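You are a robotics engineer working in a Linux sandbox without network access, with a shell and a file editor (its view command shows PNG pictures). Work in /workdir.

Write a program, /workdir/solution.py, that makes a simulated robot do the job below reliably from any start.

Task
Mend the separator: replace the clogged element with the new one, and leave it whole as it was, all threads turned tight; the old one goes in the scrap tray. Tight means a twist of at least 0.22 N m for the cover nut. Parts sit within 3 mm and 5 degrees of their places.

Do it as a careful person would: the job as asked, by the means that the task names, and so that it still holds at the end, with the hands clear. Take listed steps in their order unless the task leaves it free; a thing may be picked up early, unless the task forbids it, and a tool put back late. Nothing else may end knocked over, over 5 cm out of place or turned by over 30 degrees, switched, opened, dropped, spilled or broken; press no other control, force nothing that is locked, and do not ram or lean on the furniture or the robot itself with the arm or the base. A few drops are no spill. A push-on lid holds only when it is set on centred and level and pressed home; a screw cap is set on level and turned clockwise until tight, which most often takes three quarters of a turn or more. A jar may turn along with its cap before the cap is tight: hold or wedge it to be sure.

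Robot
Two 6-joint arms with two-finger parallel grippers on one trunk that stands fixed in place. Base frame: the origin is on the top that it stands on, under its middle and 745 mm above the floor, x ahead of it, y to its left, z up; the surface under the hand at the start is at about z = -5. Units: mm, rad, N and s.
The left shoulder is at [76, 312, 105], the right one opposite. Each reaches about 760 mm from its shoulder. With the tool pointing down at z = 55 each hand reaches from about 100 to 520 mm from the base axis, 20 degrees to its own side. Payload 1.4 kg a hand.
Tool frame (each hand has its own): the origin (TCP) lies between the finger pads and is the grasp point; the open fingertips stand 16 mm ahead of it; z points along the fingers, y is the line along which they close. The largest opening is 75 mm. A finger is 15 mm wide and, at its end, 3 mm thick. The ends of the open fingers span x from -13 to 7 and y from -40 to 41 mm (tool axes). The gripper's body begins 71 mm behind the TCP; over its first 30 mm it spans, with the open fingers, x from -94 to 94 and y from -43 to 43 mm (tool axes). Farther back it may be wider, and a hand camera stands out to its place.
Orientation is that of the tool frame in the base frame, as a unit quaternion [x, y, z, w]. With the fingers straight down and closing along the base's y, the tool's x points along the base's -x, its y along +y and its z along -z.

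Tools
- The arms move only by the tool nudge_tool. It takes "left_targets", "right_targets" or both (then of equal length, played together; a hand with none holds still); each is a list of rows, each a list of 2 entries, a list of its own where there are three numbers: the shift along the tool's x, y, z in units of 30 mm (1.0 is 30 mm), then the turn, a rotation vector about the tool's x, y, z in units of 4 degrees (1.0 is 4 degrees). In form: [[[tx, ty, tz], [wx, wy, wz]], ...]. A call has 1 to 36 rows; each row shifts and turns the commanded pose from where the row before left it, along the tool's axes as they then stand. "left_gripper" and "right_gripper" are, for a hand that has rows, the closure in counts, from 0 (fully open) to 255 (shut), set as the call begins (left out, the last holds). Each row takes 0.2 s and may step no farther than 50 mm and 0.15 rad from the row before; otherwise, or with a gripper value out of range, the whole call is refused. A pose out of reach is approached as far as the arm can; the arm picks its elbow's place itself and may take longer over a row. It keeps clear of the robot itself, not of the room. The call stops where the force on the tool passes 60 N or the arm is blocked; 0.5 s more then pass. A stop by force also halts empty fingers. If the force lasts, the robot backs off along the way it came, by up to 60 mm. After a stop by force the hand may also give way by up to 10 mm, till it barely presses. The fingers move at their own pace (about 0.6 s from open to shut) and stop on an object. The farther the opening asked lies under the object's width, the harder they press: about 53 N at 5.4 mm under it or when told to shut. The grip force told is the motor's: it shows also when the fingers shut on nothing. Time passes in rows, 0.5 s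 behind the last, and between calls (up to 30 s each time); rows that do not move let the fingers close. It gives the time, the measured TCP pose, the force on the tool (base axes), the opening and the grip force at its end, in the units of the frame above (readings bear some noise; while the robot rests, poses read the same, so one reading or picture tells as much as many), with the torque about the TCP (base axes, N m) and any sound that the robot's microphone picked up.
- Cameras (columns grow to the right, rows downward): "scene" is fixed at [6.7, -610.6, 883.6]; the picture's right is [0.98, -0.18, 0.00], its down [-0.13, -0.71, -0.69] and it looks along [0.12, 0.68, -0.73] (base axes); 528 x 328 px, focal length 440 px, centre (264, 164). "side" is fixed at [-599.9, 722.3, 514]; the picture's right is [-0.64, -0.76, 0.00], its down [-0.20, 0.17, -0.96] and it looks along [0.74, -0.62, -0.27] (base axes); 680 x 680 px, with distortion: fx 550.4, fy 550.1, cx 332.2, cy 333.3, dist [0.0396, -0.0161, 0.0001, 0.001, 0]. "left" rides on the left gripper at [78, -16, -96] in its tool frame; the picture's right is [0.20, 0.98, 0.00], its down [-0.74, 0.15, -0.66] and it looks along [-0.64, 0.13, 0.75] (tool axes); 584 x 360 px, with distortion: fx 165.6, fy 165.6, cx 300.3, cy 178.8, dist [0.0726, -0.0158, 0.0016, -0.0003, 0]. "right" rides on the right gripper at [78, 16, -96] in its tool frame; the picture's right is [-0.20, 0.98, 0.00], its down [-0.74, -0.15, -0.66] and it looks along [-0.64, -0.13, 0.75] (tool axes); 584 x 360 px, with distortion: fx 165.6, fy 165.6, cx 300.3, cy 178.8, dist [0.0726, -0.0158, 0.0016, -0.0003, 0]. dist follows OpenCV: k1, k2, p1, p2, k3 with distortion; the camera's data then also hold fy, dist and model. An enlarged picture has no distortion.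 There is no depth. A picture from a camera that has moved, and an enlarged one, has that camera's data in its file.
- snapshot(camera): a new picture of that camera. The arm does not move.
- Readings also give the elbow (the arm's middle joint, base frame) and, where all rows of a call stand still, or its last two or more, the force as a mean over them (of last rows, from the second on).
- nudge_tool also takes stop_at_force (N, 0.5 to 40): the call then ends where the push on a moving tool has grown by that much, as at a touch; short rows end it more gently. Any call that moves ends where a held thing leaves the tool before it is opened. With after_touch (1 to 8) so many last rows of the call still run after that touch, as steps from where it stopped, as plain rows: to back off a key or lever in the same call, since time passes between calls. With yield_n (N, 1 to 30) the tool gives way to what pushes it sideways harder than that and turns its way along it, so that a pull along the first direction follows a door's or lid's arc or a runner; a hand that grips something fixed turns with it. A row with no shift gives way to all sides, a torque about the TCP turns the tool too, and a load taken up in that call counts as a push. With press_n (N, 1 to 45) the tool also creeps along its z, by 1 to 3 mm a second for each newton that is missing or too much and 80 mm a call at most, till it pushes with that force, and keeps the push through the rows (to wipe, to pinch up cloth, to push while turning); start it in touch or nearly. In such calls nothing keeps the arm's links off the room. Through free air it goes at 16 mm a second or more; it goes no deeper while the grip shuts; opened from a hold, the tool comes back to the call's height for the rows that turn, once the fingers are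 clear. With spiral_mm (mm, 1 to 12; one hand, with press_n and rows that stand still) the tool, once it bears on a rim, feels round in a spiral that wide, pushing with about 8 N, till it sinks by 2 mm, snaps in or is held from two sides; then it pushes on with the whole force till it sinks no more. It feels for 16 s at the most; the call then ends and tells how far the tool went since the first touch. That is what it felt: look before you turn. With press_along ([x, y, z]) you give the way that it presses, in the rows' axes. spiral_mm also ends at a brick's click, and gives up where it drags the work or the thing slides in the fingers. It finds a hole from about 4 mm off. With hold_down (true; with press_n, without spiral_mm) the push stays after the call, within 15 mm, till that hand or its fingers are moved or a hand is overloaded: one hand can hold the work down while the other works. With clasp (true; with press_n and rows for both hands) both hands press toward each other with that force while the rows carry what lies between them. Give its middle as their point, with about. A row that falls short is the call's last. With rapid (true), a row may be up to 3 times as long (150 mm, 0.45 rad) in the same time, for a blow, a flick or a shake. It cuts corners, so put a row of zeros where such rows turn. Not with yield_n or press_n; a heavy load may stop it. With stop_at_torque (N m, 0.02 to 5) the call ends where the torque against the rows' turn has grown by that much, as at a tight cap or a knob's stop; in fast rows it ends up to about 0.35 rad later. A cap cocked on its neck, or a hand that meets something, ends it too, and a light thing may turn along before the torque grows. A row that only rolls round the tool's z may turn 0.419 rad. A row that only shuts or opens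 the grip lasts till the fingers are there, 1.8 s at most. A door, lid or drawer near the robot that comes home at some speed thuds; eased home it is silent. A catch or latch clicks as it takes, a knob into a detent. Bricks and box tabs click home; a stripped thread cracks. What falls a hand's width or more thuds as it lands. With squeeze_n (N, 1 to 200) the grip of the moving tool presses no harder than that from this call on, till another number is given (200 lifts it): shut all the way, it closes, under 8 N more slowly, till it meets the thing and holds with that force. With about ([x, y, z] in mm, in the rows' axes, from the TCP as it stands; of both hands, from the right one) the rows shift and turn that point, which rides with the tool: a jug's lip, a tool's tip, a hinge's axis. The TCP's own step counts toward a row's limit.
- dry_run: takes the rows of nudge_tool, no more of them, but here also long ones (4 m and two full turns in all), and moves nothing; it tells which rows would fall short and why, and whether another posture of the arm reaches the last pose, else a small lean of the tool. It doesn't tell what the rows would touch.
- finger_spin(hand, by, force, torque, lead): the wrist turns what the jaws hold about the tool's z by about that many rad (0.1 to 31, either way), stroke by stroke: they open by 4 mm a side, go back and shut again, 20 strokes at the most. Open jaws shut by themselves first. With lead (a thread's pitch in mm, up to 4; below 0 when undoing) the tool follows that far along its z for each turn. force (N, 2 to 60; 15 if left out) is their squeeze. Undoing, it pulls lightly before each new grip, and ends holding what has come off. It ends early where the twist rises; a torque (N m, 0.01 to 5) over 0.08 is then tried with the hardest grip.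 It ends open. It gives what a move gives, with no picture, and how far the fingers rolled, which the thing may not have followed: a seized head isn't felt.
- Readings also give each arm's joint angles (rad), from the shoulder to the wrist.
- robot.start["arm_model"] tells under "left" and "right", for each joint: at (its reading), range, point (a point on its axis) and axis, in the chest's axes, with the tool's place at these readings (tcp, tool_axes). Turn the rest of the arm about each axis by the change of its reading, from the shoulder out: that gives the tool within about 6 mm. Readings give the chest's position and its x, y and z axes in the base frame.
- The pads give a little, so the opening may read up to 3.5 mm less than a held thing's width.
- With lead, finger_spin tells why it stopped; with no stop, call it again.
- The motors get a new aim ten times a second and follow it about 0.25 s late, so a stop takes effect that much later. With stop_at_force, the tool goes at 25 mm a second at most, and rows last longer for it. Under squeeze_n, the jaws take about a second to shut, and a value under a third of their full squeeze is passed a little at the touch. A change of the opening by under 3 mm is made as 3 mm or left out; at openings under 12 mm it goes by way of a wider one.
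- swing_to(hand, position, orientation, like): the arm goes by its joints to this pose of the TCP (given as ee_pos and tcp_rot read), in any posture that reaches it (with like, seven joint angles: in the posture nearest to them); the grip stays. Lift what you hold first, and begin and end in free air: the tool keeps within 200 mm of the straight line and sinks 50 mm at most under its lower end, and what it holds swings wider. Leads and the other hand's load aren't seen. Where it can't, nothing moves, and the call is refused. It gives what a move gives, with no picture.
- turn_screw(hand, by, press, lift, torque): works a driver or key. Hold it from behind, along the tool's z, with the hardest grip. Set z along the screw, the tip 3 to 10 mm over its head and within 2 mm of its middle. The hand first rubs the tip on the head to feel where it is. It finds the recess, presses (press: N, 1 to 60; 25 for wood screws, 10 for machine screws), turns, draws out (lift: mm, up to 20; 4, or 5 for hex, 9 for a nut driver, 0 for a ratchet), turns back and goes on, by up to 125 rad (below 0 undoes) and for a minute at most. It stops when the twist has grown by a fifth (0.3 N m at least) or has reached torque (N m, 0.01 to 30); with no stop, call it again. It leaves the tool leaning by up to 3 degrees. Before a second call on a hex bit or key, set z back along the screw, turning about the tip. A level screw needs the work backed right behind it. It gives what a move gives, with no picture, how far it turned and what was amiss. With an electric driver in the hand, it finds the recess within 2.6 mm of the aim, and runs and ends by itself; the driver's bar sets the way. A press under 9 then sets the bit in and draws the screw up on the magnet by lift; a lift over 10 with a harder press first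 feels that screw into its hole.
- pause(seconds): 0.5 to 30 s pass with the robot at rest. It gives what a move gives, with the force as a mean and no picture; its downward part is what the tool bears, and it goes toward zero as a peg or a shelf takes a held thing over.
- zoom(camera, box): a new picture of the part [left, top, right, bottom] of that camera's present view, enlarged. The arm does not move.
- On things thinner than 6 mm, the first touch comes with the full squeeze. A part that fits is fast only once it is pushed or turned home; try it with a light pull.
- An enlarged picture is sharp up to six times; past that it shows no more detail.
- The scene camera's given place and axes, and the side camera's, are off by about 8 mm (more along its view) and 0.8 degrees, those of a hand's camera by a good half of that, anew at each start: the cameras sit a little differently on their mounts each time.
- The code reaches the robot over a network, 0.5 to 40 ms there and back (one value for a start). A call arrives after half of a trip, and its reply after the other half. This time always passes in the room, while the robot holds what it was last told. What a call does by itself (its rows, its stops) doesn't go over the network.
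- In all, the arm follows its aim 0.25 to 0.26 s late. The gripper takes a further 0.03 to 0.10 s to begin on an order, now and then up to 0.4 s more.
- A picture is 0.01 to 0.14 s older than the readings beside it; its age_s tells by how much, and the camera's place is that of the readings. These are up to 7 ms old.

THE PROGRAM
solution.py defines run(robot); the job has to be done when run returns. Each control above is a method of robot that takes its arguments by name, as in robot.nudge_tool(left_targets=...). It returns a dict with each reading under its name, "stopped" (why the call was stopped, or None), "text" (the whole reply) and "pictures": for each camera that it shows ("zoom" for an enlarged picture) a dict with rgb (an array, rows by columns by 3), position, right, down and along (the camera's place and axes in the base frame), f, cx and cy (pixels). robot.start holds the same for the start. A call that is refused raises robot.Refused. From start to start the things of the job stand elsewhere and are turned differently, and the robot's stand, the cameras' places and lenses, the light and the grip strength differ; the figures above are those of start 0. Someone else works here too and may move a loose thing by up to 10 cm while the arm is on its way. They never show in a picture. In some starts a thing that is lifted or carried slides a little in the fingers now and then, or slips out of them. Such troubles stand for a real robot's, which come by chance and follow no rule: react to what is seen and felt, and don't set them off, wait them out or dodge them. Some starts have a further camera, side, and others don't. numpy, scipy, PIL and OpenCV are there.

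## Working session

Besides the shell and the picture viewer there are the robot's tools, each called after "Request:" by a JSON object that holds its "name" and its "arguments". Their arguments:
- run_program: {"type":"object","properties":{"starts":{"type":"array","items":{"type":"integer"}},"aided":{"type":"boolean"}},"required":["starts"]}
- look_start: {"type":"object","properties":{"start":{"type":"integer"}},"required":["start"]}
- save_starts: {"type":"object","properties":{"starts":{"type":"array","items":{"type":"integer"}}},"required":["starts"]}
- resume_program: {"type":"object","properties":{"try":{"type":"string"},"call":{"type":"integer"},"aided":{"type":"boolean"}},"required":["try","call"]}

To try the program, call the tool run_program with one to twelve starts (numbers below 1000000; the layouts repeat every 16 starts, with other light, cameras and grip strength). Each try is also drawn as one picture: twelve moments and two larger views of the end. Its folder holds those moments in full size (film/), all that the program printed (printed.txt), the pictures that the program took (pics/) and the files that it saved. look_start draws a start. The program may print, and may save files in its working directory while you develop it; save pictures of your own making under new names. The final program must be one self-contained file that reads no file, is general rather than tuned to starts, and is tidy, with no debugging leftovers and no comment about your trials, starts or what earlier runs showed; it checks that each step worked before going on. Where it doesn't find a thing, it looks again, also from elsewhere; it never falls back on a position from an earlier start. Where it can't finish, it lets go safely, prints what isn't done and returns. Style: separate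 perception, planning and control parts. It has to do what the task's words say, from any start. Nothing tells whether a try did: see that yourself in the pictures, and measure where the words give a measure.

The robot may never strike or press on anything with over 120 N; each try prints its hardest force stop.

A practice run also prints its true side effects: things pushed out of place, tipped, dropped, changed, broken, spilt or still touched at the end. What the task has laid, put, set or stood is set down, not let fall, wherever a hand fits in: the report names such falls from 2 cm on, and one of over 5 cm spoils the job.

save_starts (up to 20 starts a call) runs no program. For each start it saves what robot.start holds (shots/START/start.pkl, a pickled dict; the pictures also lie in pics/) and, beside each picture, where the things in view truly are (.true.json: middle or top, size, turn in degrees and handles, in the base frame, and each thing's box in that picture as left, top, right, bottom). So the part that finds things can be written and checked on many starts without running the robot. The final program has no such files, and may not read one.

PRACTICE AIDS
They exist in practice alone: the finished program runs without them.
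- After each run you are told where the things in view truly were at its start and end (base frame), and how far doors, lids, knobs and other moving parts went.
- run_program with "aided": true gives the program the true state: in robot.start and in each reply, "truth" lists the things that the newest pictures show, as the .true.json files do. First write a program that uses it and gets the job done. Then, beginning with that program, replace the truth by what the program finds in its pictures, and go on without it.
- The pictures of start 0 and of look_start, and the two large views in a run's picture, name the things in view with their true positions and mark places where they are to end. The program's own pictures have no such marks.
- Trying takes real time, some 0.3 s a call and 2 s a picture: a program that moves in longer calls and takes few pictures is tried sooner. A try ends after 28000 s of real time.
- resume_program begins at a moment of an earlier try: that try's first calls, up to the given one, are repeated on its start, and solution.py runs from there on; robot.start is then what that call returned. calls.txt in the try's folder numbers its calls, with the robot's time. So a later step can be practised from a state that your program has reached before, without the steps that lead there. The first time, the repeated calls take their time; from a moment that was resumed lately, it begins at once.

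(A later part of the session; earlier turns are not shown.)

```bash
cd /workdir && cat parts/30_view* parts/40_fit* parts/45_calib* parts/50_scene*
```

```text
# =============================================================================
# Perception: pictures
# =============================================================================

class View:
    """An undistorted picture of the hand camera, with where it was taken from."""

    def __init__(self, picture, kinematics, opening):
        self.rgb = np.ascontiguousarray(picture["rgb"], np.uint8)
        self.f = float(picture["f"])
        self.centre = np.array([picture["cx"], picture["cy"]]) - 0.5
        self.size = np.array(self.rgb.shape[1::-1])
        self.light = np.percentile(self.rgb[::8, ::8, 1], 75) + 4.0
        self.smooth = cv2.GaussianBlur(256 * self.rgb.astype(np.uint16), (0, 0), 0.8)
        self.shade = 0.5 * float(self.rgb.mean()) + 5.0
        self.opening = opening
        self.reading = kinematics.reading_at(picture)
        self.edge_maps = {}
        self.locate(kinematics)

    def locate(self, kinematics):
        self.tool = kinematics.true_pose(self.reading)
        self.camera = self.tool @ kinematics.mount
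        self.eye = self.camera[:3, 3]
        self.covered = self.hand_mask()

    def shift(self, correction):
        """Corrects where the picture was taken from."""
        self.tool, self.camera = correction @ self.tool, correction @ self.camera
        self.eye = self.camera[:3, 3]

    def project(self, points):
        """Pixels of points, and whether they show."""
        local = (points - self.eye) @ self.camera[:3, :3]
        pixels = self.centre + self.f * local[..., :2] / np.maximum(local[..., 2:], 1.0)
        inside = (local[..., 2] > 20) & ((pixels > 2) & (pixels < self.size - 3)).all(axis=-1)
        return pixels, inside & ~self.at(self.covered, pixels)

    def rays(self, pixels):
        """Directions, in the camera's axes, in which these pixels look."""
        flat = (np.asarray(pixels, float) - self.centre) / self.f
        return unit(np.column_stack([flat, np.ones(len(flat))]))

    def mask_of(self, hulls, margin):
        """The pixels that convex bodies cover, or come within `margin` (rad) of."""
        mask = np.zeros(self.rgb.shape[:2], np.uint8)
        for hull in hulls:
            local = apply(inv(self.camera), hull)
            corners = cv2.convexHull(np.int32(self.centre + self.f * local[:, :2] / np.maximum(local[:, 2:], 10.0)))
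            cv2.fillConvexPoly(mask, corners, 1)
            cv2.polylines(mask, [corners], True, 1, 1 + int(2 * margin * self.f))
        return mask > 0

    def hand_mask(self, margin=0.025):
        return self.mask_of([apply(self.tool, hull) for hull in hand_hulls(self.opening)], margin)

    def between_fingers(self):
        """Counts as covered only what can hide a part that is between the fingers."""
        self.covered = self.mask_of([apply(self.tool, hull) for hull in hand_hulls(self.opening) if hull[:, 2].max() < 0], 0.005)
        return self

    @staticmethod
    def at(image, pixels):
        index = np.clip(np.rint(pixels), 0, np.array(image.shape[1::-1]) - 1).astype(int)
        return image[index[..., 1], index[..., 0]]

    def tones(self, blur):
        """The picture on a logarithmic scale, so that contrast counts alike in light and shade."""
        light = cv2.GaussianBlur(self.rgb.astype(np.float32), (0, 0), blur)
        return np.log(light + self.shade)

    def edges_at(self, pixels, blur):
        """Per pixel a complex number: twice the edge normal's angle, and a strength that levels off at 1."""
        stride = max(1, int(blur) // 2)
        if blur not in self.edge_maps:
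            down, right = np.gradient(self.tones(blur)[::stride, ::stride], stride, axis=(0, 1))
            slope = (right + 1j * down) * np.float32(np.hypot(blur, 0.8))
            edges = (slope ** 2).sum(axis=2) / ((np.abs(slope) ** 2).sum(axis=2) + 0.04 ** 2)
            self.edge_maps[blur] = np.int8(127 * np.dstack([edges.real, edges.imag]))
        edges = self.at(self.edge_maps[blur], pixels / stride)
        return (edges[..., 0] + 1j * edges[..., 1]) / 127

    def looks(self, colour, pixels):
        """From 0 to 1, how much the pixels are of that colour."""
        red, green, blue = np.moveaxis(self.at(self.rgb, pixels) + 4.0, -1, 0)
        measure = {"red": lambda: (red / green - 1.25) / 0.4, "yellow": lambda: (green / blue - 1.3) / 0.4,
                   "dark": lambda: (0.85 - green / self.light) / 0.25, "pale": lambda: (green / self.light - 0.55) / 0.3}[colour]()
        return np.clip(measure, 0, 1)


# =============================================================================
# Perception: finding a shape's pose from its outline
# =============================================================================

def trace(shape, places, view, others=(), thin=1):
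    """The outline of a shape at each of `places`: points, pixels, normals in the picture, visibility."""
    turns, shifts = places[:, :3, :3], places[:, :3, 3]
    points, tangents, seen = shape.outline(np.einsum("cji,cj->ci", turns, view.eye - shifts), thin)
    points = points @ turns.transpose(0, 2, 1) + shifts[:, None]
    pixels, shown = view.project(points)
    along = unit(view.project(points + 0.1 * tangents @ turns.transpose(0, 2, 1))[0] - pixels)
    for other, place in others:
        seen = seen & ~other.hides(apply(inv(place), view.eye), apply(inv(place), points), 0.5)
    return points, pixels, along[..., ::-1] * [1, -1], seen & shown


def colour_agreement(shape, places, views):
    """From 0 to 1, how well the pictures have the shape's colour at each place."""
    if not shape.colour:
        return np.ones(len(places))
    spots = np.array(shape.spots + shape.blanks) @ places[:, :3, :3].transpose(0, 2, 1) + places[:, None, :3, 3]
    axes, blank, total, count = places[:, None, :3, 2], np.arange(spots.shape[1]) >= len(shape.spots), 0.3, 0.5
    for view in views:
        pixels, shown = view.project(spots + shape.skin * unit(np.cross(axes, np.cross(view.eye - spots, axes))))
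        total = total + (np.abs(view.looks(shape.colour, pixels) - blank) * shown).sum(axis=1)
        count = count + shown.sum(axis=1)
    return total / count


def edge_agreement(shape, places, views, slack, others=(), thin=1):
    """From 0 to 1, how well the pictures show the shape's outline within `slack` (mm) of each place."""
    if len(places) > 600:
        return np.concatenate([edge_agreement(shape, half, views, slack, others, thin) for half in np.array_split(places, 2)])
    total, count = 0.0, 0.0
    for view in views:
        distance = np.median(length(places[:, :3, 3] + shape.height / 2 * UP - view.eye))
        blur = 2 ** np.clip(np.round(np.log2(0.6 * slack * view.f / distance)), 0, 4)
        _, pixels, normals, seen = trace(shape, places, view, others, thin)
        match = (view.edges_at(pixels, blur) * (normals[..., 0] - 1j * normals[..., 1]) ** 2).real
        total, count = total + (match * seen).sum(axis=1), count + seen.sum(axis=1) + 0.1 * seen.shape[1]
    return total / count


def edges_near(view, pixels, normals, reach):
    """For each outline pixel the offset along its normal to the likeliest edge, and that edge's strength."""
    steps = np.arange(-int(reach) - 2, int(reach) + 3)
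    lanes = np.array([-2, 0, 2])[:, None, None, None] * (normals[:, None, ::-1] * [1, -1])
    grid = np.float32(pixels[:, None] + steps[:, None] * normals[:, None] + lanes)
    lanes = [cv2.remap(view.smooth, lane, None, cv2.INTER_LINEAR, borderMode=cv2.BORDER_REPLICATE) for lane in grid]
    profile = np.mean(lanes, axis=0) / 256
    slope = length(np.gradient(profile, axis=1)) / (profile.mean(axis=(1, 2))[:, None] + view.shade)
    before, middle, after = slope[:, :-2], slope[:, 1:-1], slope[:, 2:]
    strength = np.where((middle > before) & (middle >= after), middle ** 2 / (middle ** 2 + 0.04 ** 2), 0)
    offsets = steps[1:-1] + 0.5 * (after - before) / np.maximum(2 * middle - before - after, 1e-9)
    best = (np.sqrt(strength * middle) * np.exp(-0.5 * (steps[1:-1] / (0.6 * reach)) ** 2)).argmax(axis=1)
    rows = np.arange(len(pixels))
    return np.clip(offsets[rows, best], -reach - 2, reach + 2), strength[rows, best]


def outline_slopes(shape, place, view, others):
    """The visible outline: pixels, normals, pixels per mm, and how it shifts with small moves in the shape's frame."""
    points, pixels, normals, seen = (a[0] for a in trace(shape, place[None], view, others))
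    points, pixels, normals = points[seen], pixels[seen], normals[seen]
    depth = (points - view.eye) @ view.camera[:3, 2]
    pull = np.column_stack([view.f * normals, ((view.centre - pixels) * normals).sum(axis=1)]) / depth[:, None]
    pull = pull @ view.camera[:3, :3].T @ place[:3, :3]
    scale = view.f / max((place[:3, 3] - view.eye) @ view.camera[:3, 2], 50.0)
    return pixels, normals, scale, np.column_stack([pull, np.cross(apply(inv(place), points), pull)])


def outline_equations(shape, place, view, reach, others):
    """Normal equations for the small move, in the shape's frame, that lays its outline on the picture's edges."""
    pixels, normals, scale, slope = outline_slopes(shape, place, view, others)
    if len(pixels) < 6:
        return np.zeros((6, 6)), np.zeros(6)
    offsets, strength = edges_near(view, pixels, normals, max(reach * scale, 2.0))
    noise = np.hypot(0.7, 0.25 * reach * scale)
    weight = strength * noise ** 2 / (noise ** 2 + 0.5 * offsets ** 2) ** 2
    return (slope.T * weight) @ slope, slope.T @ (weight * offsets)


def home_in(shape, guess, views, doubt, others):
    """A coarse-to-fine random search for a few different moves that explain the pictures, in multiples of `doubt`."""
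    random, count = np.random.default_rng(0), doubt.shape[1]
    slopes = np.vstack([slope / scale for *_, scale, slope in (outline_slopes(shape, guess, v, others) for v in views)]) @ doubt
    squares, axes = np.linalg.eigh(slopes.T @ slopes / max(len(slopes), 1))
    effect = np.sqrt(np.maximum(squares, 1e-12))
    best, slack = np.zeros((1, count)), max(effect.max() / 2, 0.8)
    tries = 1.3 * random.normal(size=(int(min(40 * np.prod(np.hypot(1, 2 * effect / slack)), 2500)), count))
    while slack > 0.35:
        tries = np.vstack([best, tries])
        places = guess @ np.array([small_pose(move) for move in tries @ (doubt @ axes).T])
        scores = edge_agreement(shape, places, views, slack + 0.3, others, thin=2) - 0.002 * (tries ** 2).sum(axis=1)
        tries, best = tries[np.argsort(-scores - 0.5 * colour_agreement(shape, places, views))], []
        while len(tries) and len(best) < 12:
            best.append(tries[0])
            tries = tries[length((tries - tries[0]) * effect) > slack]
        slack *= 0.7
        tries = np.repeat(best, 40, axis=0) + random.normal(size=(40 * len(best), count)) * np.minimum(0.9, 0.7 * slack / effect)
    return np.array(best[:4]) @ axes.T


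@dataclass
class Sighting:
    place: np.ndarray
    score: float                # how well the outline lies on edges, from 0 to 1
    weight: np.ndarray          # the inverse covariance of the place, in the shape's frame


def fit(shape, guess, views, doubt, others=()):
    """Refines a pose. The columns of `doubt` are the likely errors of the guess, as moves in the shape's frame."""
    sightings = []
    for amounts in home_in(shape, guess, views, doubt, others):
        for reach in (2.5, 2.0, 1.5, 1.2, 1.0, 0.8, 0.8):
            equations = [outline_equations(shape, guess @ small_pose(doubt @ amounts), view, reach, others) for view in views]
            normal, pull = (sum(terms) for terms in zip(*equations))
            amounts = amounts + np.linalg.solve(np.eye(len(amounts)) + doubt.T @ normal @ doubt, doubt.T @ pull - amounts)
        place = guess @ small_pose(doubt @ amounts)
        score = edge_agreement(shape, place[None], views, 0.5, others)[0] - 0.002 * amounts @ amounts
        sightings.append(Sighting(place, score, normal))
    return max(sightings, key=lambda sighting: sighting.score + 0.5 * colour_agreement(shape, sighting.place[None], views)[0])


def doubt_of(sideways, upward, tilt=0.0, turn=0.0):
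    return np.diag([sideways, sideways, upward, tilt, tilt, turn])


def spread_over(place, radius, step, turns=(0.0,)):
    """Copies of a pose, shifted over a level disc and turned about the vertical."""
    ticks = step * np.arange(-int(radius / step), int(radius / step) + 1)
    shifts = box(ticks, ticks, (0,))
    shifts = shifts[length(shifts) <= radius + step / 2]
    places = np.repeat([swivel(place[:3, 3], turn) @ place for turn in turns], len(shifts), axis=0)
    places[:, :3, 3] += np.tile(shifts, (len(turns), 1))
    return places


def search(shape, about, radius, views, period, others=()):
    """The pose that agrees best with the pictures, within `radius` of `about` and at any turn up to `period`."""
    step = min(0.2 * shape.radius, 24.0, max(radius / 3, 1.0))
    count = max(1, int(np.ceil(period * length(np.vstack(shape.hulls) @ about[:2, :3].T).max() / step / 1.2)))
    turn = period / count
    places = spread_over(about, radius, step, turn * np.arange(count))

    def best(places, keep, thin):
        scores = edge_agreement(shape, places, views, step, others, thin) * (0.6 + colour_agreement(shape, places, views))
        return places[np.argsort(-scores)[:keep]]

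    if shape.colour:
        places = places[np.sort(np.argsort(-colour_agreement(shape, places, views))[:15000])]
    places = best(best(places, 400, 5), 12, 1)
    while step > 1.2:
        step, turn = step / 2, turn / 2
        finer = [spread_over(place, 1.2 * step, step, np.unique([-turn, 0, turn])) for place in places]
        places = best(np.unique(np.vstack(finer).round(6), axis=0), 8, 1)
    return places[0]


# =============================================================================
# Perception: self-calibration
# =============================================================================

def features_of(view):
    """Rays, their angular precision and descriptors of the picture's corners, the gripper's left out."""
    sift = cv2.SIFT_create(nfeatures=1200, contrastThreshold=0.012, enable_precise_upscale=True)
    keys, descriptors = sift.detectAndCompute(cv2.cvtColor(view.rgb, cv2.COLOR_RGB2GRAY), None)
    if len(keys) < 2:
        return np.zeros((0, 3)), np.zeros(0), np.zeros((0, 128), np.float32)
    rays = view.rays([key.pt for key in keys])
    blur = 0.35 * np.maximum(1.0, np.array([key.size for key in keys]) / 3) / view.f
    free = ~view.at(view.hand_mask(0.1), np.array([key.pt for key in keys]))
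    return rays[free], blur[free], np.sqrt(descriptors / descriptors.sum(axis=1, keepdims=True))[free]


def match_features(first, second):
    """Indices of the features that two pictures have in common."""
    if min(len(first[0]), len(second[0])) < 20:
        return [], []
    likeness = first[2] @ second[2].T
    rows, partner = np.arange(len(likeness)), likeness.argmax(axis=1)
    best, mutual = likeness[rows, partner], likeness.argmax(axis=0)[partner] == rows
    likeness[rows, partner] = 0
    rows = rows[mutual & (1 - best < 0.65 * (1 - likeness.max(axis=1)))]
    if len(rows) < 15:
        return [], []
    a, b = first[0][rows], second[0][partner[rows]]
    _, agree = cv2.findEssentialMat(a[:, :2] / a[:, 2:], b[:, :2] / b[:, 2:], np.eye(3),
                                    cv2.USAC_MAGSAC, 0.999, 0.008)
    if agree is None or np.count_nonzero(agree) < 12:
        return [], []
    rows = rows[agree.ravel() > 0]
    return rows, partner[rows]


def ray_misses(first, second, rays_a, rays_b):
    """The angle by which each pair of rays from two cameras misses meeting."""
    a, b = rays_a @ first[:3, :3].T, rays_b @ second[:3, :3].T
    base = unit(second[:3, 3] - first[:3, 3])
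    across_a, across_b = np.cross(base, a), np.cross(base, b)
    return (across_a * b).sum(axis=1) / np.sqrt(0.5 * (across_a ** 2 + across_b ** 2).sum(axis=1) + 1e-3)


class Calibration:
    """Finds the arm's errors under which the rays of matched features meet and known things stand upright."""

    SPREAD = np.r_[np.radians([0.01, 1, 1, 3, 3, 3]), 4, 4, 12, np.radians([0.4, 0.4, 0.4, 1.5, 1.5])]
    BACKLASH = np.radians([0.11, 0.15, 0.12, 0.12, 0.1, 0.1])
    UPRIGHT = np.array([20, 20, 20, 1e-4, 1e-4, 0.2])

    def __init__(self, kinematics):
        self.kinematics = kinematics
        self.views, self.angles, self.features, self.pairs, self.sightings = [], [], [], [], {}

    def add(self, view):
        new = features_of(view)
        for index, old in enumerate(self.features):
            a, b = match_features(old, new)
            if len(a):
                self.pairs.append((index, len(self.views), old[0][a], new[0][b], np.hypot(old[1][a], new[1][b])))
        motors = self.kinematics.read.inverse(view.reading)
        self.angles.append(motors + self.kinematics.read.sag(motors))
        self.views.append(view)
        self.features.append(new)

    def add_sighting(self, index, camera, sighting):
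        self.sightings[index] = inv(camera) @ sighting.place, sighting.weight

    def cameras(self, errors, backlash):
        kin = self.kinematics
        kin.set_errors(errors)
        return [kin.true.forward(q + kin.offsets + play) @ kin.mount for q, play in zip(self.angles, backlash)]

    def linearise(self, unknowns):
        """Each camera's pose, and how it moves in its own axes with the unknowns."""
        errors, backlash = unknowns[:14], unknowns[20:].reshape(-1, 6)
        moved = [self.cameras(errors + step, backlash) for step in 1e-5 * np.eye(14)]
        cameras, slopes = self.cameras(errors, backlash), np.zeros((len(self.views), 6, len(unknowns)))
        for i, camera in enumerate(cameras):
            slopes[i, :, :14] = np.array([six_of(inv(camera) @ others[i]) for others in moved]).T / 1e-5
            slopes[i, :, 20 + 6 * i:26 + 6 * i] = slopes[i, :, :6]
        return cameras, slopes

    def ray_equations(self, cameras, slopes, slack):
        nudges = [small_pose(step) for step in 1e-5 * np.eye(6)]
        for i, j, rays_a, rays_b, blur in self.pairs:
            miss = ray_misses(cameras[i], cameras[j], rays_a, rays_b)
            varied = [ray_misses(cameras[i] @ nudge, cameras[j], rays_a, rays_b) for nudge in nudges]
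            varied += [ray_misses(cameras[i], cameras[j] @ nudge, rays_a, rays_b) for nudge in nudges]
            slope, weight = (np.array(varied) - miss) / 1e-5, 0.25 / (blur ** 2 + (miss / slack) ** 2)
            yield np.vstack([slopes[i], slopes[j]]), (slope * weight) @ slope.T, -slope @ (weight * miss)

    def sighting_equations(self, cameras, slopes, place):
        for i, (seen, weight) in self.sightings.items():
            frame = inv(place) @ cameras[i]
            link, miss = -adjoint(frame) @ slopes[i], six_of(frame @ seen)
            link[:, 14:20] = np.eye(6)
            weight = 0.3 * weight / np.sqrt(1 + miss @ weight @ miss / 50)
            yield link, weight, weight @ miss

    def solve(self, place=np.eye(4)):
        """Updates the kinematics. The sighted thing, upright near `place`, levels the frame; its place is returned."""
        spread = np.r_[self.SPREAD, self.UPRIGHT, np.tile(self.BACKLASH, len(self.views))]
        unknowns = np.r_[self.kinematics.errors, np.zeros(len(spread) - 14)]
        for slack in (30, 20, 12, 8, 5, 3, 2, 1.5, 1.5, 1.5):
            cameras, slopes = self.linearise(unknowns)
            equations = list(self.ray_equations(cameras, slopes, slack))
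            equations += self.sighting_equations(cameras, slopes, place @ small_pose(unknowns[14:20]))
            normal, pull = np.diag(spread ** -2.0), -unknowns / spread ** 2
            for link, more_normal, more_pull in equations:
                normal, pull = normal + link.T @ more_normal @ link, pull + link.T @ more_pull
            unknowns = unknowns + np.linalg.solve(normal, pull)
        self.kinematics.set_errors(unknowns[:14])
        for view in self.views:
            view.locate(self.kinematics)
        return place @ small_pose(unknowns[14:20])


class Scene:
    """Where the things stand, as far as it is known."""

    def __init__(self):
        self.places = {}

    @property
    def table(self):
        return self.places[BASE][2, 3] if BASE in self.places else -5.0

    def on_stud(self, height):
        return self.places[BASE][:3, 3] + height * UP

    def height(self, shape):
        return self.places[shape][2, 3] - self.table

    def off_axis(self, place):
        return length((place[:3, 3] - self.on_stud(0))[:2])

    def stack(self):
        """The things that make up the separator just now."""
        return [shape for shape, place in self.places.items() if self.off_axis(place) < 20]

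    def separator(self, without=None):
        """The separator as it stands, as one shape."""
        whole = BASE
        for shape in self.stack():
            if shape not in (BASE, without):
                whole = joined(whole, shape, inv(self.places[BASE]) @ self.places[shape])
        return whole

    def hulls(self, without=()):
        return [apply(place, hull) for shape, place in self.places.items() if shape not in without for hull in shape.hulls]

    def others(self, shape):
        return [(other, place) for other, place in self.places.items() if other is not shape and other.cores]
```

```bash
cd /workdir && cat parts/60_plan* parts/62_sites* parts/70_arm*
```

```text
# =============================================================================
# Planning: free space and paths
# =============================================================================

def arm_spheres(hand, opening, load=()):
    """Spheres that enclose an arm and the points `load` in its hand: link, centre at zero angles, radius."""
    spheres = [(1, 20, 0, z, 42) for z in (70, 120, 170, 220)] + [(2, 20, 0, 264, 50)]
    spheres += [(2, x, 0, 324, 38) for x in (60, 110, 160, 210)]
    spheres += [(3, 265, 0, 324, 42), (3, 265, 0, 285, 38), (3, 325, 0, 250, 42), (4, 265, 0, 250, 36)]
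    tool = [(x, y, -67, 20) for x in (-10, -44, -78) for y in (-30, 0, 30)]
    tool += [(-44, 0, z, 36) for z in (-95, -130)] + [(-80, 0, -95, 18)]
    tool += [(x, -SIDE[hand] * y, z, r) for x, y, z, r in ((82, 16, -101, 26), (50, 11, -108, 14), (20, 6, -112, 14))]
    finger = ((2, 2, 11, 6), (0, 3, 0, 8), (-2, 5, -15, 10), (-3, 8, -30, 12), (-4, 11, -47, 14),
              (-14, 3, -5, 6), (-24, 6, -20, 9), (-33, 10, -38, 14), (-60, 12, -48, 15), (-84, 12, -50, 15))
    tool += [(x, side * (opening / 2 + y), z, r) for x, y, z, r in finger for side in (1, -1)]
    tool = np.array(tool + [(*point, 1) for point in load], float)
    spheres = np.vstack([spheres, np.column_stack([np.full(len(tool), 5), apply(HOME_TCP, tool[:, :3]), tool[:, 3]])])
    return spheres[:, 0].astype(int), spheres[:, 1:4], spheres[:, 4]


def sphere_centres(chain, q, links, centres):
    frames = np.array(chain.frames(q))[links]
    return np.einsum("nij,nj->ni", frames[:, :3, :3], centres) + frames[:, :3, 3]


def robot_hulls(idle, idle_angles):
    """The camera mast, the arms' foot plates and the arm that is not at work."""
    hulls = [prism(56, -20, 50), prism(46, 50, 105), np.vstack([prism(24, 95, 96), prism(24, 0, 1, (-190, 0, 570))])]
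    hulls += [box((20, 100), 300 * side + np.array([-105, 105]), (-20, 26)) for side in SIDE.values()]
    hulls.append(prism(55, -120, 50, arm_base(idle.hand)))
    links, centres, radii = arm_spheres(idle.hand, FULL_OPENING)
    corners = sphere_centres(idle.true, idle_angles, links, centres)[:, None] + radii[:, None, None] * box(*[(-1, 1)] * 3)
    return hulls + [corners[chosen].reshape(-1, 3) for chosen in (links == 1, links == 2, links > 2)]


class Obstacles:
    """Convex bodies on a level table."""

    def __init__(self, table, hulls):
        self.table = table
        faces = [np.unique(ConvexHull(hull).equations.round(4), axis=0) for hull in hulls]
        self.faces = np.vstack(faces)
        self.firsts = np.cumsum([0] + [len(f) for f in faces[:-1]])

    def distance(self, points):
        outside = np.maximum.reduceat(points @ self.faces[:, :3].T + self.faces[:, 3], self.firsts, axis=1)
        return outside.min(axis=1)


class FreeSpace:
    """Tells how well an arm, with its opening and load, keeps off obstacles, itself and its joints' ends."""

    JOINT_RESERVE = 0.03

    def __init__(self, kinematics, obstacles, opening, load=()):
        self.kinematics, self.obstacles, self.hand = kinematics, obstacles, kinematics.hand
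        self.links, self.centres, self.radii = arm_spheres(self.hand, opening, load)
        self.wrist = np.argmax(self.links == 4)
        self.random = np.random.default_rng(0)

    def joint_room(self, q):
        motors = q - self.kinematics.offsets
        return min((motors - JOINT_LOW).min(), (JOINT_HIGH - motors).min(), motors[2] + 1.1) - self.JOINT_RESERVE

    def clearance(self, q, table=True):
        if q is None or self.joint_room(q) < 0:
            return -np.inf
        points = sphere_centres(self.kinematics.true, q, self.links, self.centres)
        if (points[self.wrist] - arm_base(self.hand)) @ around(q[0]) < 45:
            return -np.inf
        room = self.obstacles.distance(points)
        if table:
            room = np.minimum(room, points[:, 2] - self.obstacles.table)
        hand = self.links == 5
        own = np.vstack([points[self.links == 1], arm_base(self.hand), arm_base(self.hand) - 55 * UP])
        room[hand] = np.minimum(room[hand], (length(points[hand, None] - own) - [46, 46, 46, 46, 62, 62]).min(axis=1))
        return (room - self.radii).min()

    def sees(self, q, targets, spare):
        """Whether the camera has the points in view, past the arm and past all obstacles farther than `spare` from them."""
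        camera = self.kinematics.true.forward(q) @ self.kinematics.mount
        local, eye = apply(inv(camera), targets), camera[:3, 3]
        if (np.abs(local[:, :2]) > local[:, 2:] * [1.4, 0.92]).any():
            return False
        ends = targets + spare * unit(eye - targets)
        lines = np.vstack(np.linspace(eye + 50 * unit(ends - eye), ends, 20))
        own = sphere_centres(self.kinematics.true, q, self.links, self.centres)
        return self.obstacles.distance(lines).min() > 5 and (length(lines[:, None] - own) - self.radii).min() > 16

    def passes(self, a, b, margin):
        """Whether the straight way between two sets of joint angles keeps the margin."""
        span = np.abs(b - a) @ [550, 600, 480, 270, 200, 150]
        t = 0.0
        while t < 1:
            room = self.clearance(a + t * (b - a))
            if room < margin:
                return False
            t += (room - margin + 4) / max(span, 1e-6)
        return True

    def path(self, start, goal):
        """Joint angles to go through on the way to `goal`, with as wide a margin as can be had."""
        ends = min(self.clearance(start), self.clearance(goal)) - 1.5
        if self.clearance(goal) > 0 and np.isfinite(ends):
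            for margin in sorted({min(ends, wanted) for wanted in (28, 18, 10)}, reverse=True):
                found = self.plain_way(start, goal, margin) or self.grow_trees(start, goal, margin)
                if found:
                    return self.shorten(found, margin)[1:]
        raise Trouble("no free way for the arm")

    def plain_way(self, start, goal, margin):
        """The straight way, or else the lowest one that goes up, across and down."""
        if self.passes(start, goal, margin):
            return [start, goal]
        chain = self.kinematics.true
        ends = [chain.forward(q) for q in (start, goal)]
        for level in max(tool[2, 3] for tool in ends) + np.arange(0, 150, 35):
            way = [start, *(chain.inverse(raised(tool, level - tool[2, 3])) for tool in ends), goal]
            if all(self.clearance(q) > margin for q in way) and all(self.passes(a, b, margin) for a, b in zip(way, way[1:])):
                return way
        return None

    def grow_trees(self, start, goal, margin):
        trees = [[start]], [[goal]]
        for attempt in range(1500):
            tree, other = trees[attempt % 2], trees[1 - attempt % 2]
            scatter = (0.15 + attempt / 1500) * self.random.normal(size=6) * [0.7, 1, 1, 0.7, 0.5, 0.5]
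            sample = start + self.random.random() * (goal - start) + scatter
            branch = min(tree, key=lambda way: length(way[-1] - sample))
            sample = branch[-1] + (sample - branch[-1]) * min(1, 0.4 / length(sample - branch[-1]))
            if self.clearance(sample) > margin and self.passes(branch[-1], sample, margin):
                tree.append(branch + [sample])
                rest = min(other, key=lambda way: length(way[-1] - sample))
                if self.passes(sample, rest[-1], margin):
                    way = tree[-1] + rest[::-1]
                    return way if way[0] is start else way[::-1]
        return None

    def shorten(self, way, margin):
        short = [way[0]]
        while len(way) > 1:
            reach = next(i for i in range(len(way) - 1, 0, -1) if i == 1 or self.passes(way[0], way[i], margin))
            short, way = short + [way[reach]], way[reach:]
        return short


# =============================================================================
# Planning: where to look from, how to grip and where to put things
# =============================================================================

def viewpoints(space, targets, spare, distances, elevations, count):
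    """Joint angles, clearance and camera place of postures from which the hand camera has a free view of the targets."""
    random, kinematics, found = np.random.default_rng(0), space.kinematics, []
    for _ in range(150 * count):
        elevation = random.uniform(*elevations)
        sight = np.cos(elevation) * around(random.uniform(-np.pi, np.pi)) - np.sin(elevation) * UP
        eye = targets.mean(axis=0) - random.uniform(*distances) * sight
        past_fingers = unit([random.uniform(-0.9, 0.9), random.uniform(-0.65, -0.1), 1.0])
        axes = rot(random.uniform(-np.pi, np.pi) * sight) @ rot(np.pi * unit(past_fingers + sight))
        q = kinematics.true.inverse(pose(eye, axes) @ inv(kinematics.mount))
        room = space.clearance(q)
        if room > 25 and space.joint_room(q) > 0.07 and space.sees(q, targets, spare):
            found.append((q, room, eye))
            if len(found) == count:
                break
    return found


def spread_out(candidates, target, count):
    """Of the viewpoints, a few that look from directions far apart, in the order of the arm's swing."""
    sights, chosen = np.array([unit(eye - target) for _, _, eye in candidates]), [0]
    while len(chosen) < min(count, len(candidates)):
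        chosen.append((sights @ sights[chosen].T).max(axis=1).argmin())
    return sorted((candidates[i][0] for i in chosen), key=lambda q: q[0]) if candidates else []


@dataclass
class Grip:
    """How a round part is taken: across its axis, `height` above its foot."""
    height: float
    width: float
    opening: float
    squeeze: float
    mass: float
    leans: tuple                # the least, the liked and the greatest angle between tool and axis, in degrees

    def tool(self, place, heading, lean):
        """The tool's pose for a part at `place`; heading and lean are reckoned in the part's frame."""
        return place @ tool_pose(self.height * UP, heading, lean) @ pose(-PINCH)

    def choices(self):
        """The leans to choose from, each with its drawback, the liked one first."""
        least, liked, greatest = self.leans
        leans = sorted(range(least, greatest + 1, 8), key=lambda lean: abs(lean - liked))
        return [(np.radians(lean), 0.25 * min(abs(lean - liked), 40)) for lean in leans]


ELEMENT_GRIP = Grip(58.0, 57.0, 75.0, 20.0, 0.08, (10, 50, 66))
GRIPS = {NUT: Grip(16.5, 38.0, 54.0, 25.0, 0.03, (8, 40, 40)), COVER: Grip(111.0, 35.0, 60.0, 35.0, 0.18, (24, 56, 72)),
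         OLD: ELEMENT_GRIP, NEW: ELEMENT_GRIP}


@dataclass
class Site:
    """A pose where a part is taken or put. The hand comes and goes by way of the point `rise` above."""
    space: FreeSpace
    grip: Grip
    place: np.ndarray
    rise: float

    BEST = 47.0

    def merit(self, tool):
        space, room, joint_room = self.space, 35.0, 0.2
        for height in (0, self.rise, self.rise / 2):
            q = space.kinematics.true.inverse(raised(tool, height))
            if space.clearance(q) < 1:
                return -np.inf
            room, joint_room = min(room, space.clearance(q, table=False)), min(joint_room, space.joint_room(q))
        return room + 60 * joint_room - 6 * (abs(q[4]) + abs(q[5]))

    def tools(self, lean):
        """Merit and pose of the tool for all headings that work, the best first."""
        tools = [self.grip.tool(self.place, heading, lean) for heading in np.arange(40) * np.pi / 20]
        rated = sorted(((self.merit(tool), tool) for tool in tools), key=lambda item: -item[0])
        return [item for item in rated if np.isfinite(item[0])]


def plan_transfer(source, goal, allowed=lambda tool: True):
    """Merit and tool pose for the best way to take a part at one site so that it can be put at the other."""
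    best = -np.inf, None
    for lean, drawback in source.grip.choices():
        if 2 * Site.BEST - drawback > best[0]:
            ends = [next((item for item in site.tools(lean) if allowed(item[1])), (-np.inf, None)) for site in (source, goal)]
            best = max(best, (ends[0][0] + ends[1][0] - drawback, ends[0][1]), key=lambda item: item[0])
    return best


def plan_strokes(space, place):
    """The lean, and the first and last heading, of the widest swing that the hand can give the nut."""
    grip, best = GRIPS[NUT], (0.4, None)
    headings = bearing(place - arm_base(space.hand)) + np.radians(np.arange(-78, 79, 3))

    def is_free(tool):
        postures = [space.kinematics.true.inverse(raised(tool, height)) for height in (0, 40)]
        return all(space.clearance(q) > 18 and space.joint_room(q) > 0.03 for q in postures)

    for lean, drawback in grip.choices():
        for free, run in itertools.groupby(headings, key=lambda heading: is_free(grip.tool(pose(place), heading, lean))):
            run = list(run)
            if free and run[-1] - run[0] - 0.05 * drawback > best[0]:
                best = run[-1] - run[0] - 0.05 * drawback, (lean, run[0], run[-1])
    if best[1] is None:
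        raise Trouble("no room to turn the nut")
    return best[1]


def free_spots(space, radius, known_table, reserved, near):
    """Merit and place of free spots on the table, the best first. The table is known to reach the points `known_table`."""
    edges = ConvexHull(known_table[:, :2]).equations
    low, high = known_table.min(axis=0), known_table.max(axis=0)
    spots = box(np.arange(low[0], high[0], 15), np.arange(low[1], high[1], 15), (space.obstacles.table,))
    reach = length((spots - arm_base(space.hand))[:, :2])
    inside = -(spots[:, :2] @ edges[:, :2].T + edges[:, 2]).max(axis=1) - radius
    free = np.min([body.distance(spots + z * UP) for body in (space.obstacles, reserved) for z in (5, 60, 120)], axis=0) - radius
    merits = np.minimum(free, 60) + 0.3 * np.minimum(inside, 60) - 0.05 * length(spots - near) - 0.05 * abs(reach - 350)
    merits[(inside < 0) | (free < 12) | (reach < 170) | (reach > 570)] = -np.inf
    while np.isfinite(merits.max()):
        spot = spots[merits.argmax()]
        yield merits.max(), spot
        merits[length(spots - spot) < 40] = -np.inf


# =============================================================================
# Control: the arm and its camera
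# =============================================================================

class Arm:
    """Moves one arm to true poses, making up for its calibration and for the friction and droop of its soft joints."""

    ROWS_PER_CALL = 36
    FRICTION = np.radians([0.1, 0.25, 0.3, 0.25, 0.2, 0.25])
    GIVE_PER_NM = 1 / np.array([80, 80, 80, 9, 9, 9])

    def __init__(self, robot, hand):
        self.robot, self.hand, self.reply = robot, hand, robot.start
        self.kinematics = Kinematics(hand, robot.start)
        self.lens = robot.start["pictures"][hand]
        self.payload = 0.0
        self.take_up(self.reading)

    def take_up(self, aim):
        """Goes on from a commanded pose that the robot has set itself."""
        self.aim = aim
        self.wanted = self.led = self.kinematics.read.inverse(aim)
        self.droop, self.trend = np.zeros(6), np.zeros(6)

    @property
    def reading(self):
        return read_pose(self.reply, self.hand)

    @property
    def motors(self):
        return self.kinematics.read.inverse(self.reading)

    @property
    def tool(self):
        """Where the tool truly is."""
        return self.kinematics.true_pose(self.reading)

    @property
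    def angles(self):
        return self.kinematics.true_angles(self.wanted)

    @property
    def target(self):
        """Where the tool is meant to be."""
        return self.kinematics.true.forward(self.angles)

    @property
    def opening(self):
        return self.reply[self.hand + "_gripper_width"]

    @property
    def twist(self):
        """The torque that resists a clockwise turn about the vertical."""
        return self.reply[self.hand + "_ft_torque"][2]

    def rows(self, aims):
        moves = [six_of(inv(before) @ after) for before, after in zip([self.aim] + aims, aims)]
        return {self.hand + "_targets": [[(move[:3] / 30).tolist(), (np.degrees(move[3:]) / 4).tolist()] for move in moves]}

    def send(self, aims, **options):
        """Plays commanded poses, one a row."""
        aims = [part for pair in zip([self.aim] + aims, aims) for part in steps_between(*pair, 45, 0.145)]
        for first in range(0, len(aims), self.ROWS_PER_CALL):
            batch = aims[first:first + self.ROWS_PER_CALL]
            self.command("nudge_tool", batch[-1], **self.rows(batch), **options)

    def command(self, control, aim, **arguments):
        try:
            self.reply = getattr(self.robot, control)(**arguments)
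        except self.robot.Refused as refusal:
            self.wanted = self.motors
            raise Refusal(f"a move was refused: {refusal}")
        self.aim = aim
        if self.reply["stopped"]:
            self.take_up(self.reading)
            raise Stopped(self.reply["stopped"])

    def swing(self, aim, **options):
        """An absolute move through free air; after it the commanded pose is known exactly."""
        orientation = Rotation.from_matrix(aim[:3, :3]).as_quat().tolist()
        self.command("swing_to", aim, hand=self.hand, position=aim[:3, 3].tolist(), orientation=orientation, **options)

    def resync(self):
        """Clears what relative moves and corrections have added to the commanded pose."""
        self.droop = np.zeros(6)
        with contextlib.suppress(Refusal):
            self.swing(self.aim_at(self.angles), like=self.reply[self.hand + "_joint angles"])

    def may_reach(self, tool):
        """Asks the robot whether it would let the tool take this pose."""
        aim = self.kinematics.read.forward(self.kinematics.motor_angles(self.kinematics.true.inverse(tool)))
        return "no clear posture" not in self.robot.dry_run(**self.rows([aim]))["text"]

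    def open(self, opening):
        if abs(opening - self.opening) > 2:
            self.send([self.aim] * 2, **{self.hand + "_gripper": int(round(255 * (1 - opening / FULL_OPENING)))})

    def shut(self, squeeze):
        self.send([self.aim] * 5, squeeze_n=squeeze, **{self.hand + "_gripper": 255})

    def aim_at(self, q):
        """Makes `q` the next target, and returns the pose to command for it."""
        read = self.kinematics.read
        self.wanted = self.kinematics.motor_angles(q)
        led = self.wanted + self.droop - self.GIVE_PER_NM * read.torques(q, [(5, self.payload, HOME_TCP[:3, 3])])
        self.trend, self.led = np.clip(self.trend + (led - self.led) / 0.004, -1, 1), led
        return read.forward(np.clip(led + self.FRICTION * self.trend, JOINT_LOW, JOINT_HIGH))

    def follow(self, tools, **options):
        postures = [self.kinematics.true.inverse(tool) for tool in tools]
        if any(q is None for q in postures):
            raise Trouble("a pose is out of reach")
        self.send([self.aim_at(q) for q in postures], **options)

    def line(self, goal):
        self.follow(steps_between(self.target, goal, 12, 0.08))

    def sweep(self, goal):
        """Goes straight in joint space, easing in and out."""
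        start = self.angles
        for count in itertools.count(1):
            shares = np.arange(count + 1) / count
            shares -= 0.6 * np.sin(2 * np.pi * shares) / (2 * np.pi)
            tools = [self.kinematics.true.forward(start + t * (goal - start)) for t in shares]
            if (np.array([apart(a, b) for a, b in zip(tools, tools[1:])]) < [32, 0.125]).all():
                return self.follow(tools[1:])

    def travel(self, space, goal):
        way = space.path(self.angles, goal)
        if np.abs(self.wanted - self.motors + self.droop).max() > 0.012:
            self.resync()
        for q in way:
            self.sweep(q)

    def learn_droop(self):
        self.droop = np.clip(self.droop + 0.5 * (self.wanted - self.motors), -0.1, 0.1)

    def glide(self, goal, step, lag):
        """Goes straight in short, corrected steps. Returns False where the tool is held back by more than `lag`."""
        way = unit((goal - self.target)[:3, 3])
        for tool in steps_between(self.target, goal, step, 0.05):
            self.learn_droop()
            self.follow([tool])
            if (tool - self.tool)[:3, 3] @ way > lag:
                return False
        return True

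    def settle(self, goal, tolerance, point=(0, 0, 0)):
        """Goes to a goal in free air and corrects the aim till `point` of the tool frame rests there."""
        self.line(goal)
        for _ in range(5):
            if length(apply(goal, point) - apply(self.tool, point)) < tolerance and apart(goal, self.tool)[1] < 0.012 * tolerance:
                break
            self.learn_droop()
            self.follow([goal])

    def relax(self):
        """Stays where the tool is, neither pushing nor carrying."""
        self.payload, self.led, self.trend = 0.0, self.motors + self.droop, np.zeros(6)
        self.follow([self.tool])

    def look(self, points=None):
        """A picture enlarged on the given points, or a wide one."""
        size = np.array(self.lens["rgb"].shape[1::-1])
        low, high = np.zeros(2), size
        if points is not None:
            local = apply(inv(self.tool @ self.kinematics.mount), points)
            pixels = [self.lens["cx"], self.lens["cy"]] + self.lens["f"] * local[:, :2] / np.maximum(local[:, 2:], 10.0)
            low, high = np.clip([pixels.min(axis=0), pixels.max(axis=0)], 0, size)
            half = size / 2 * np.clip(((high - low + 8) / size).max(), 1 / 6, 1)
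            middle = np.clip((low + high) / 2, half, size - half)
            low, high = middle - half, middle + half
        reply = self.robot.zoom(camera=self.hand, box=[int(round(v)) for v in (*low, *high)])
        return View(reply["pictures"]["zoom"], self.kinematics, self.opening)
```

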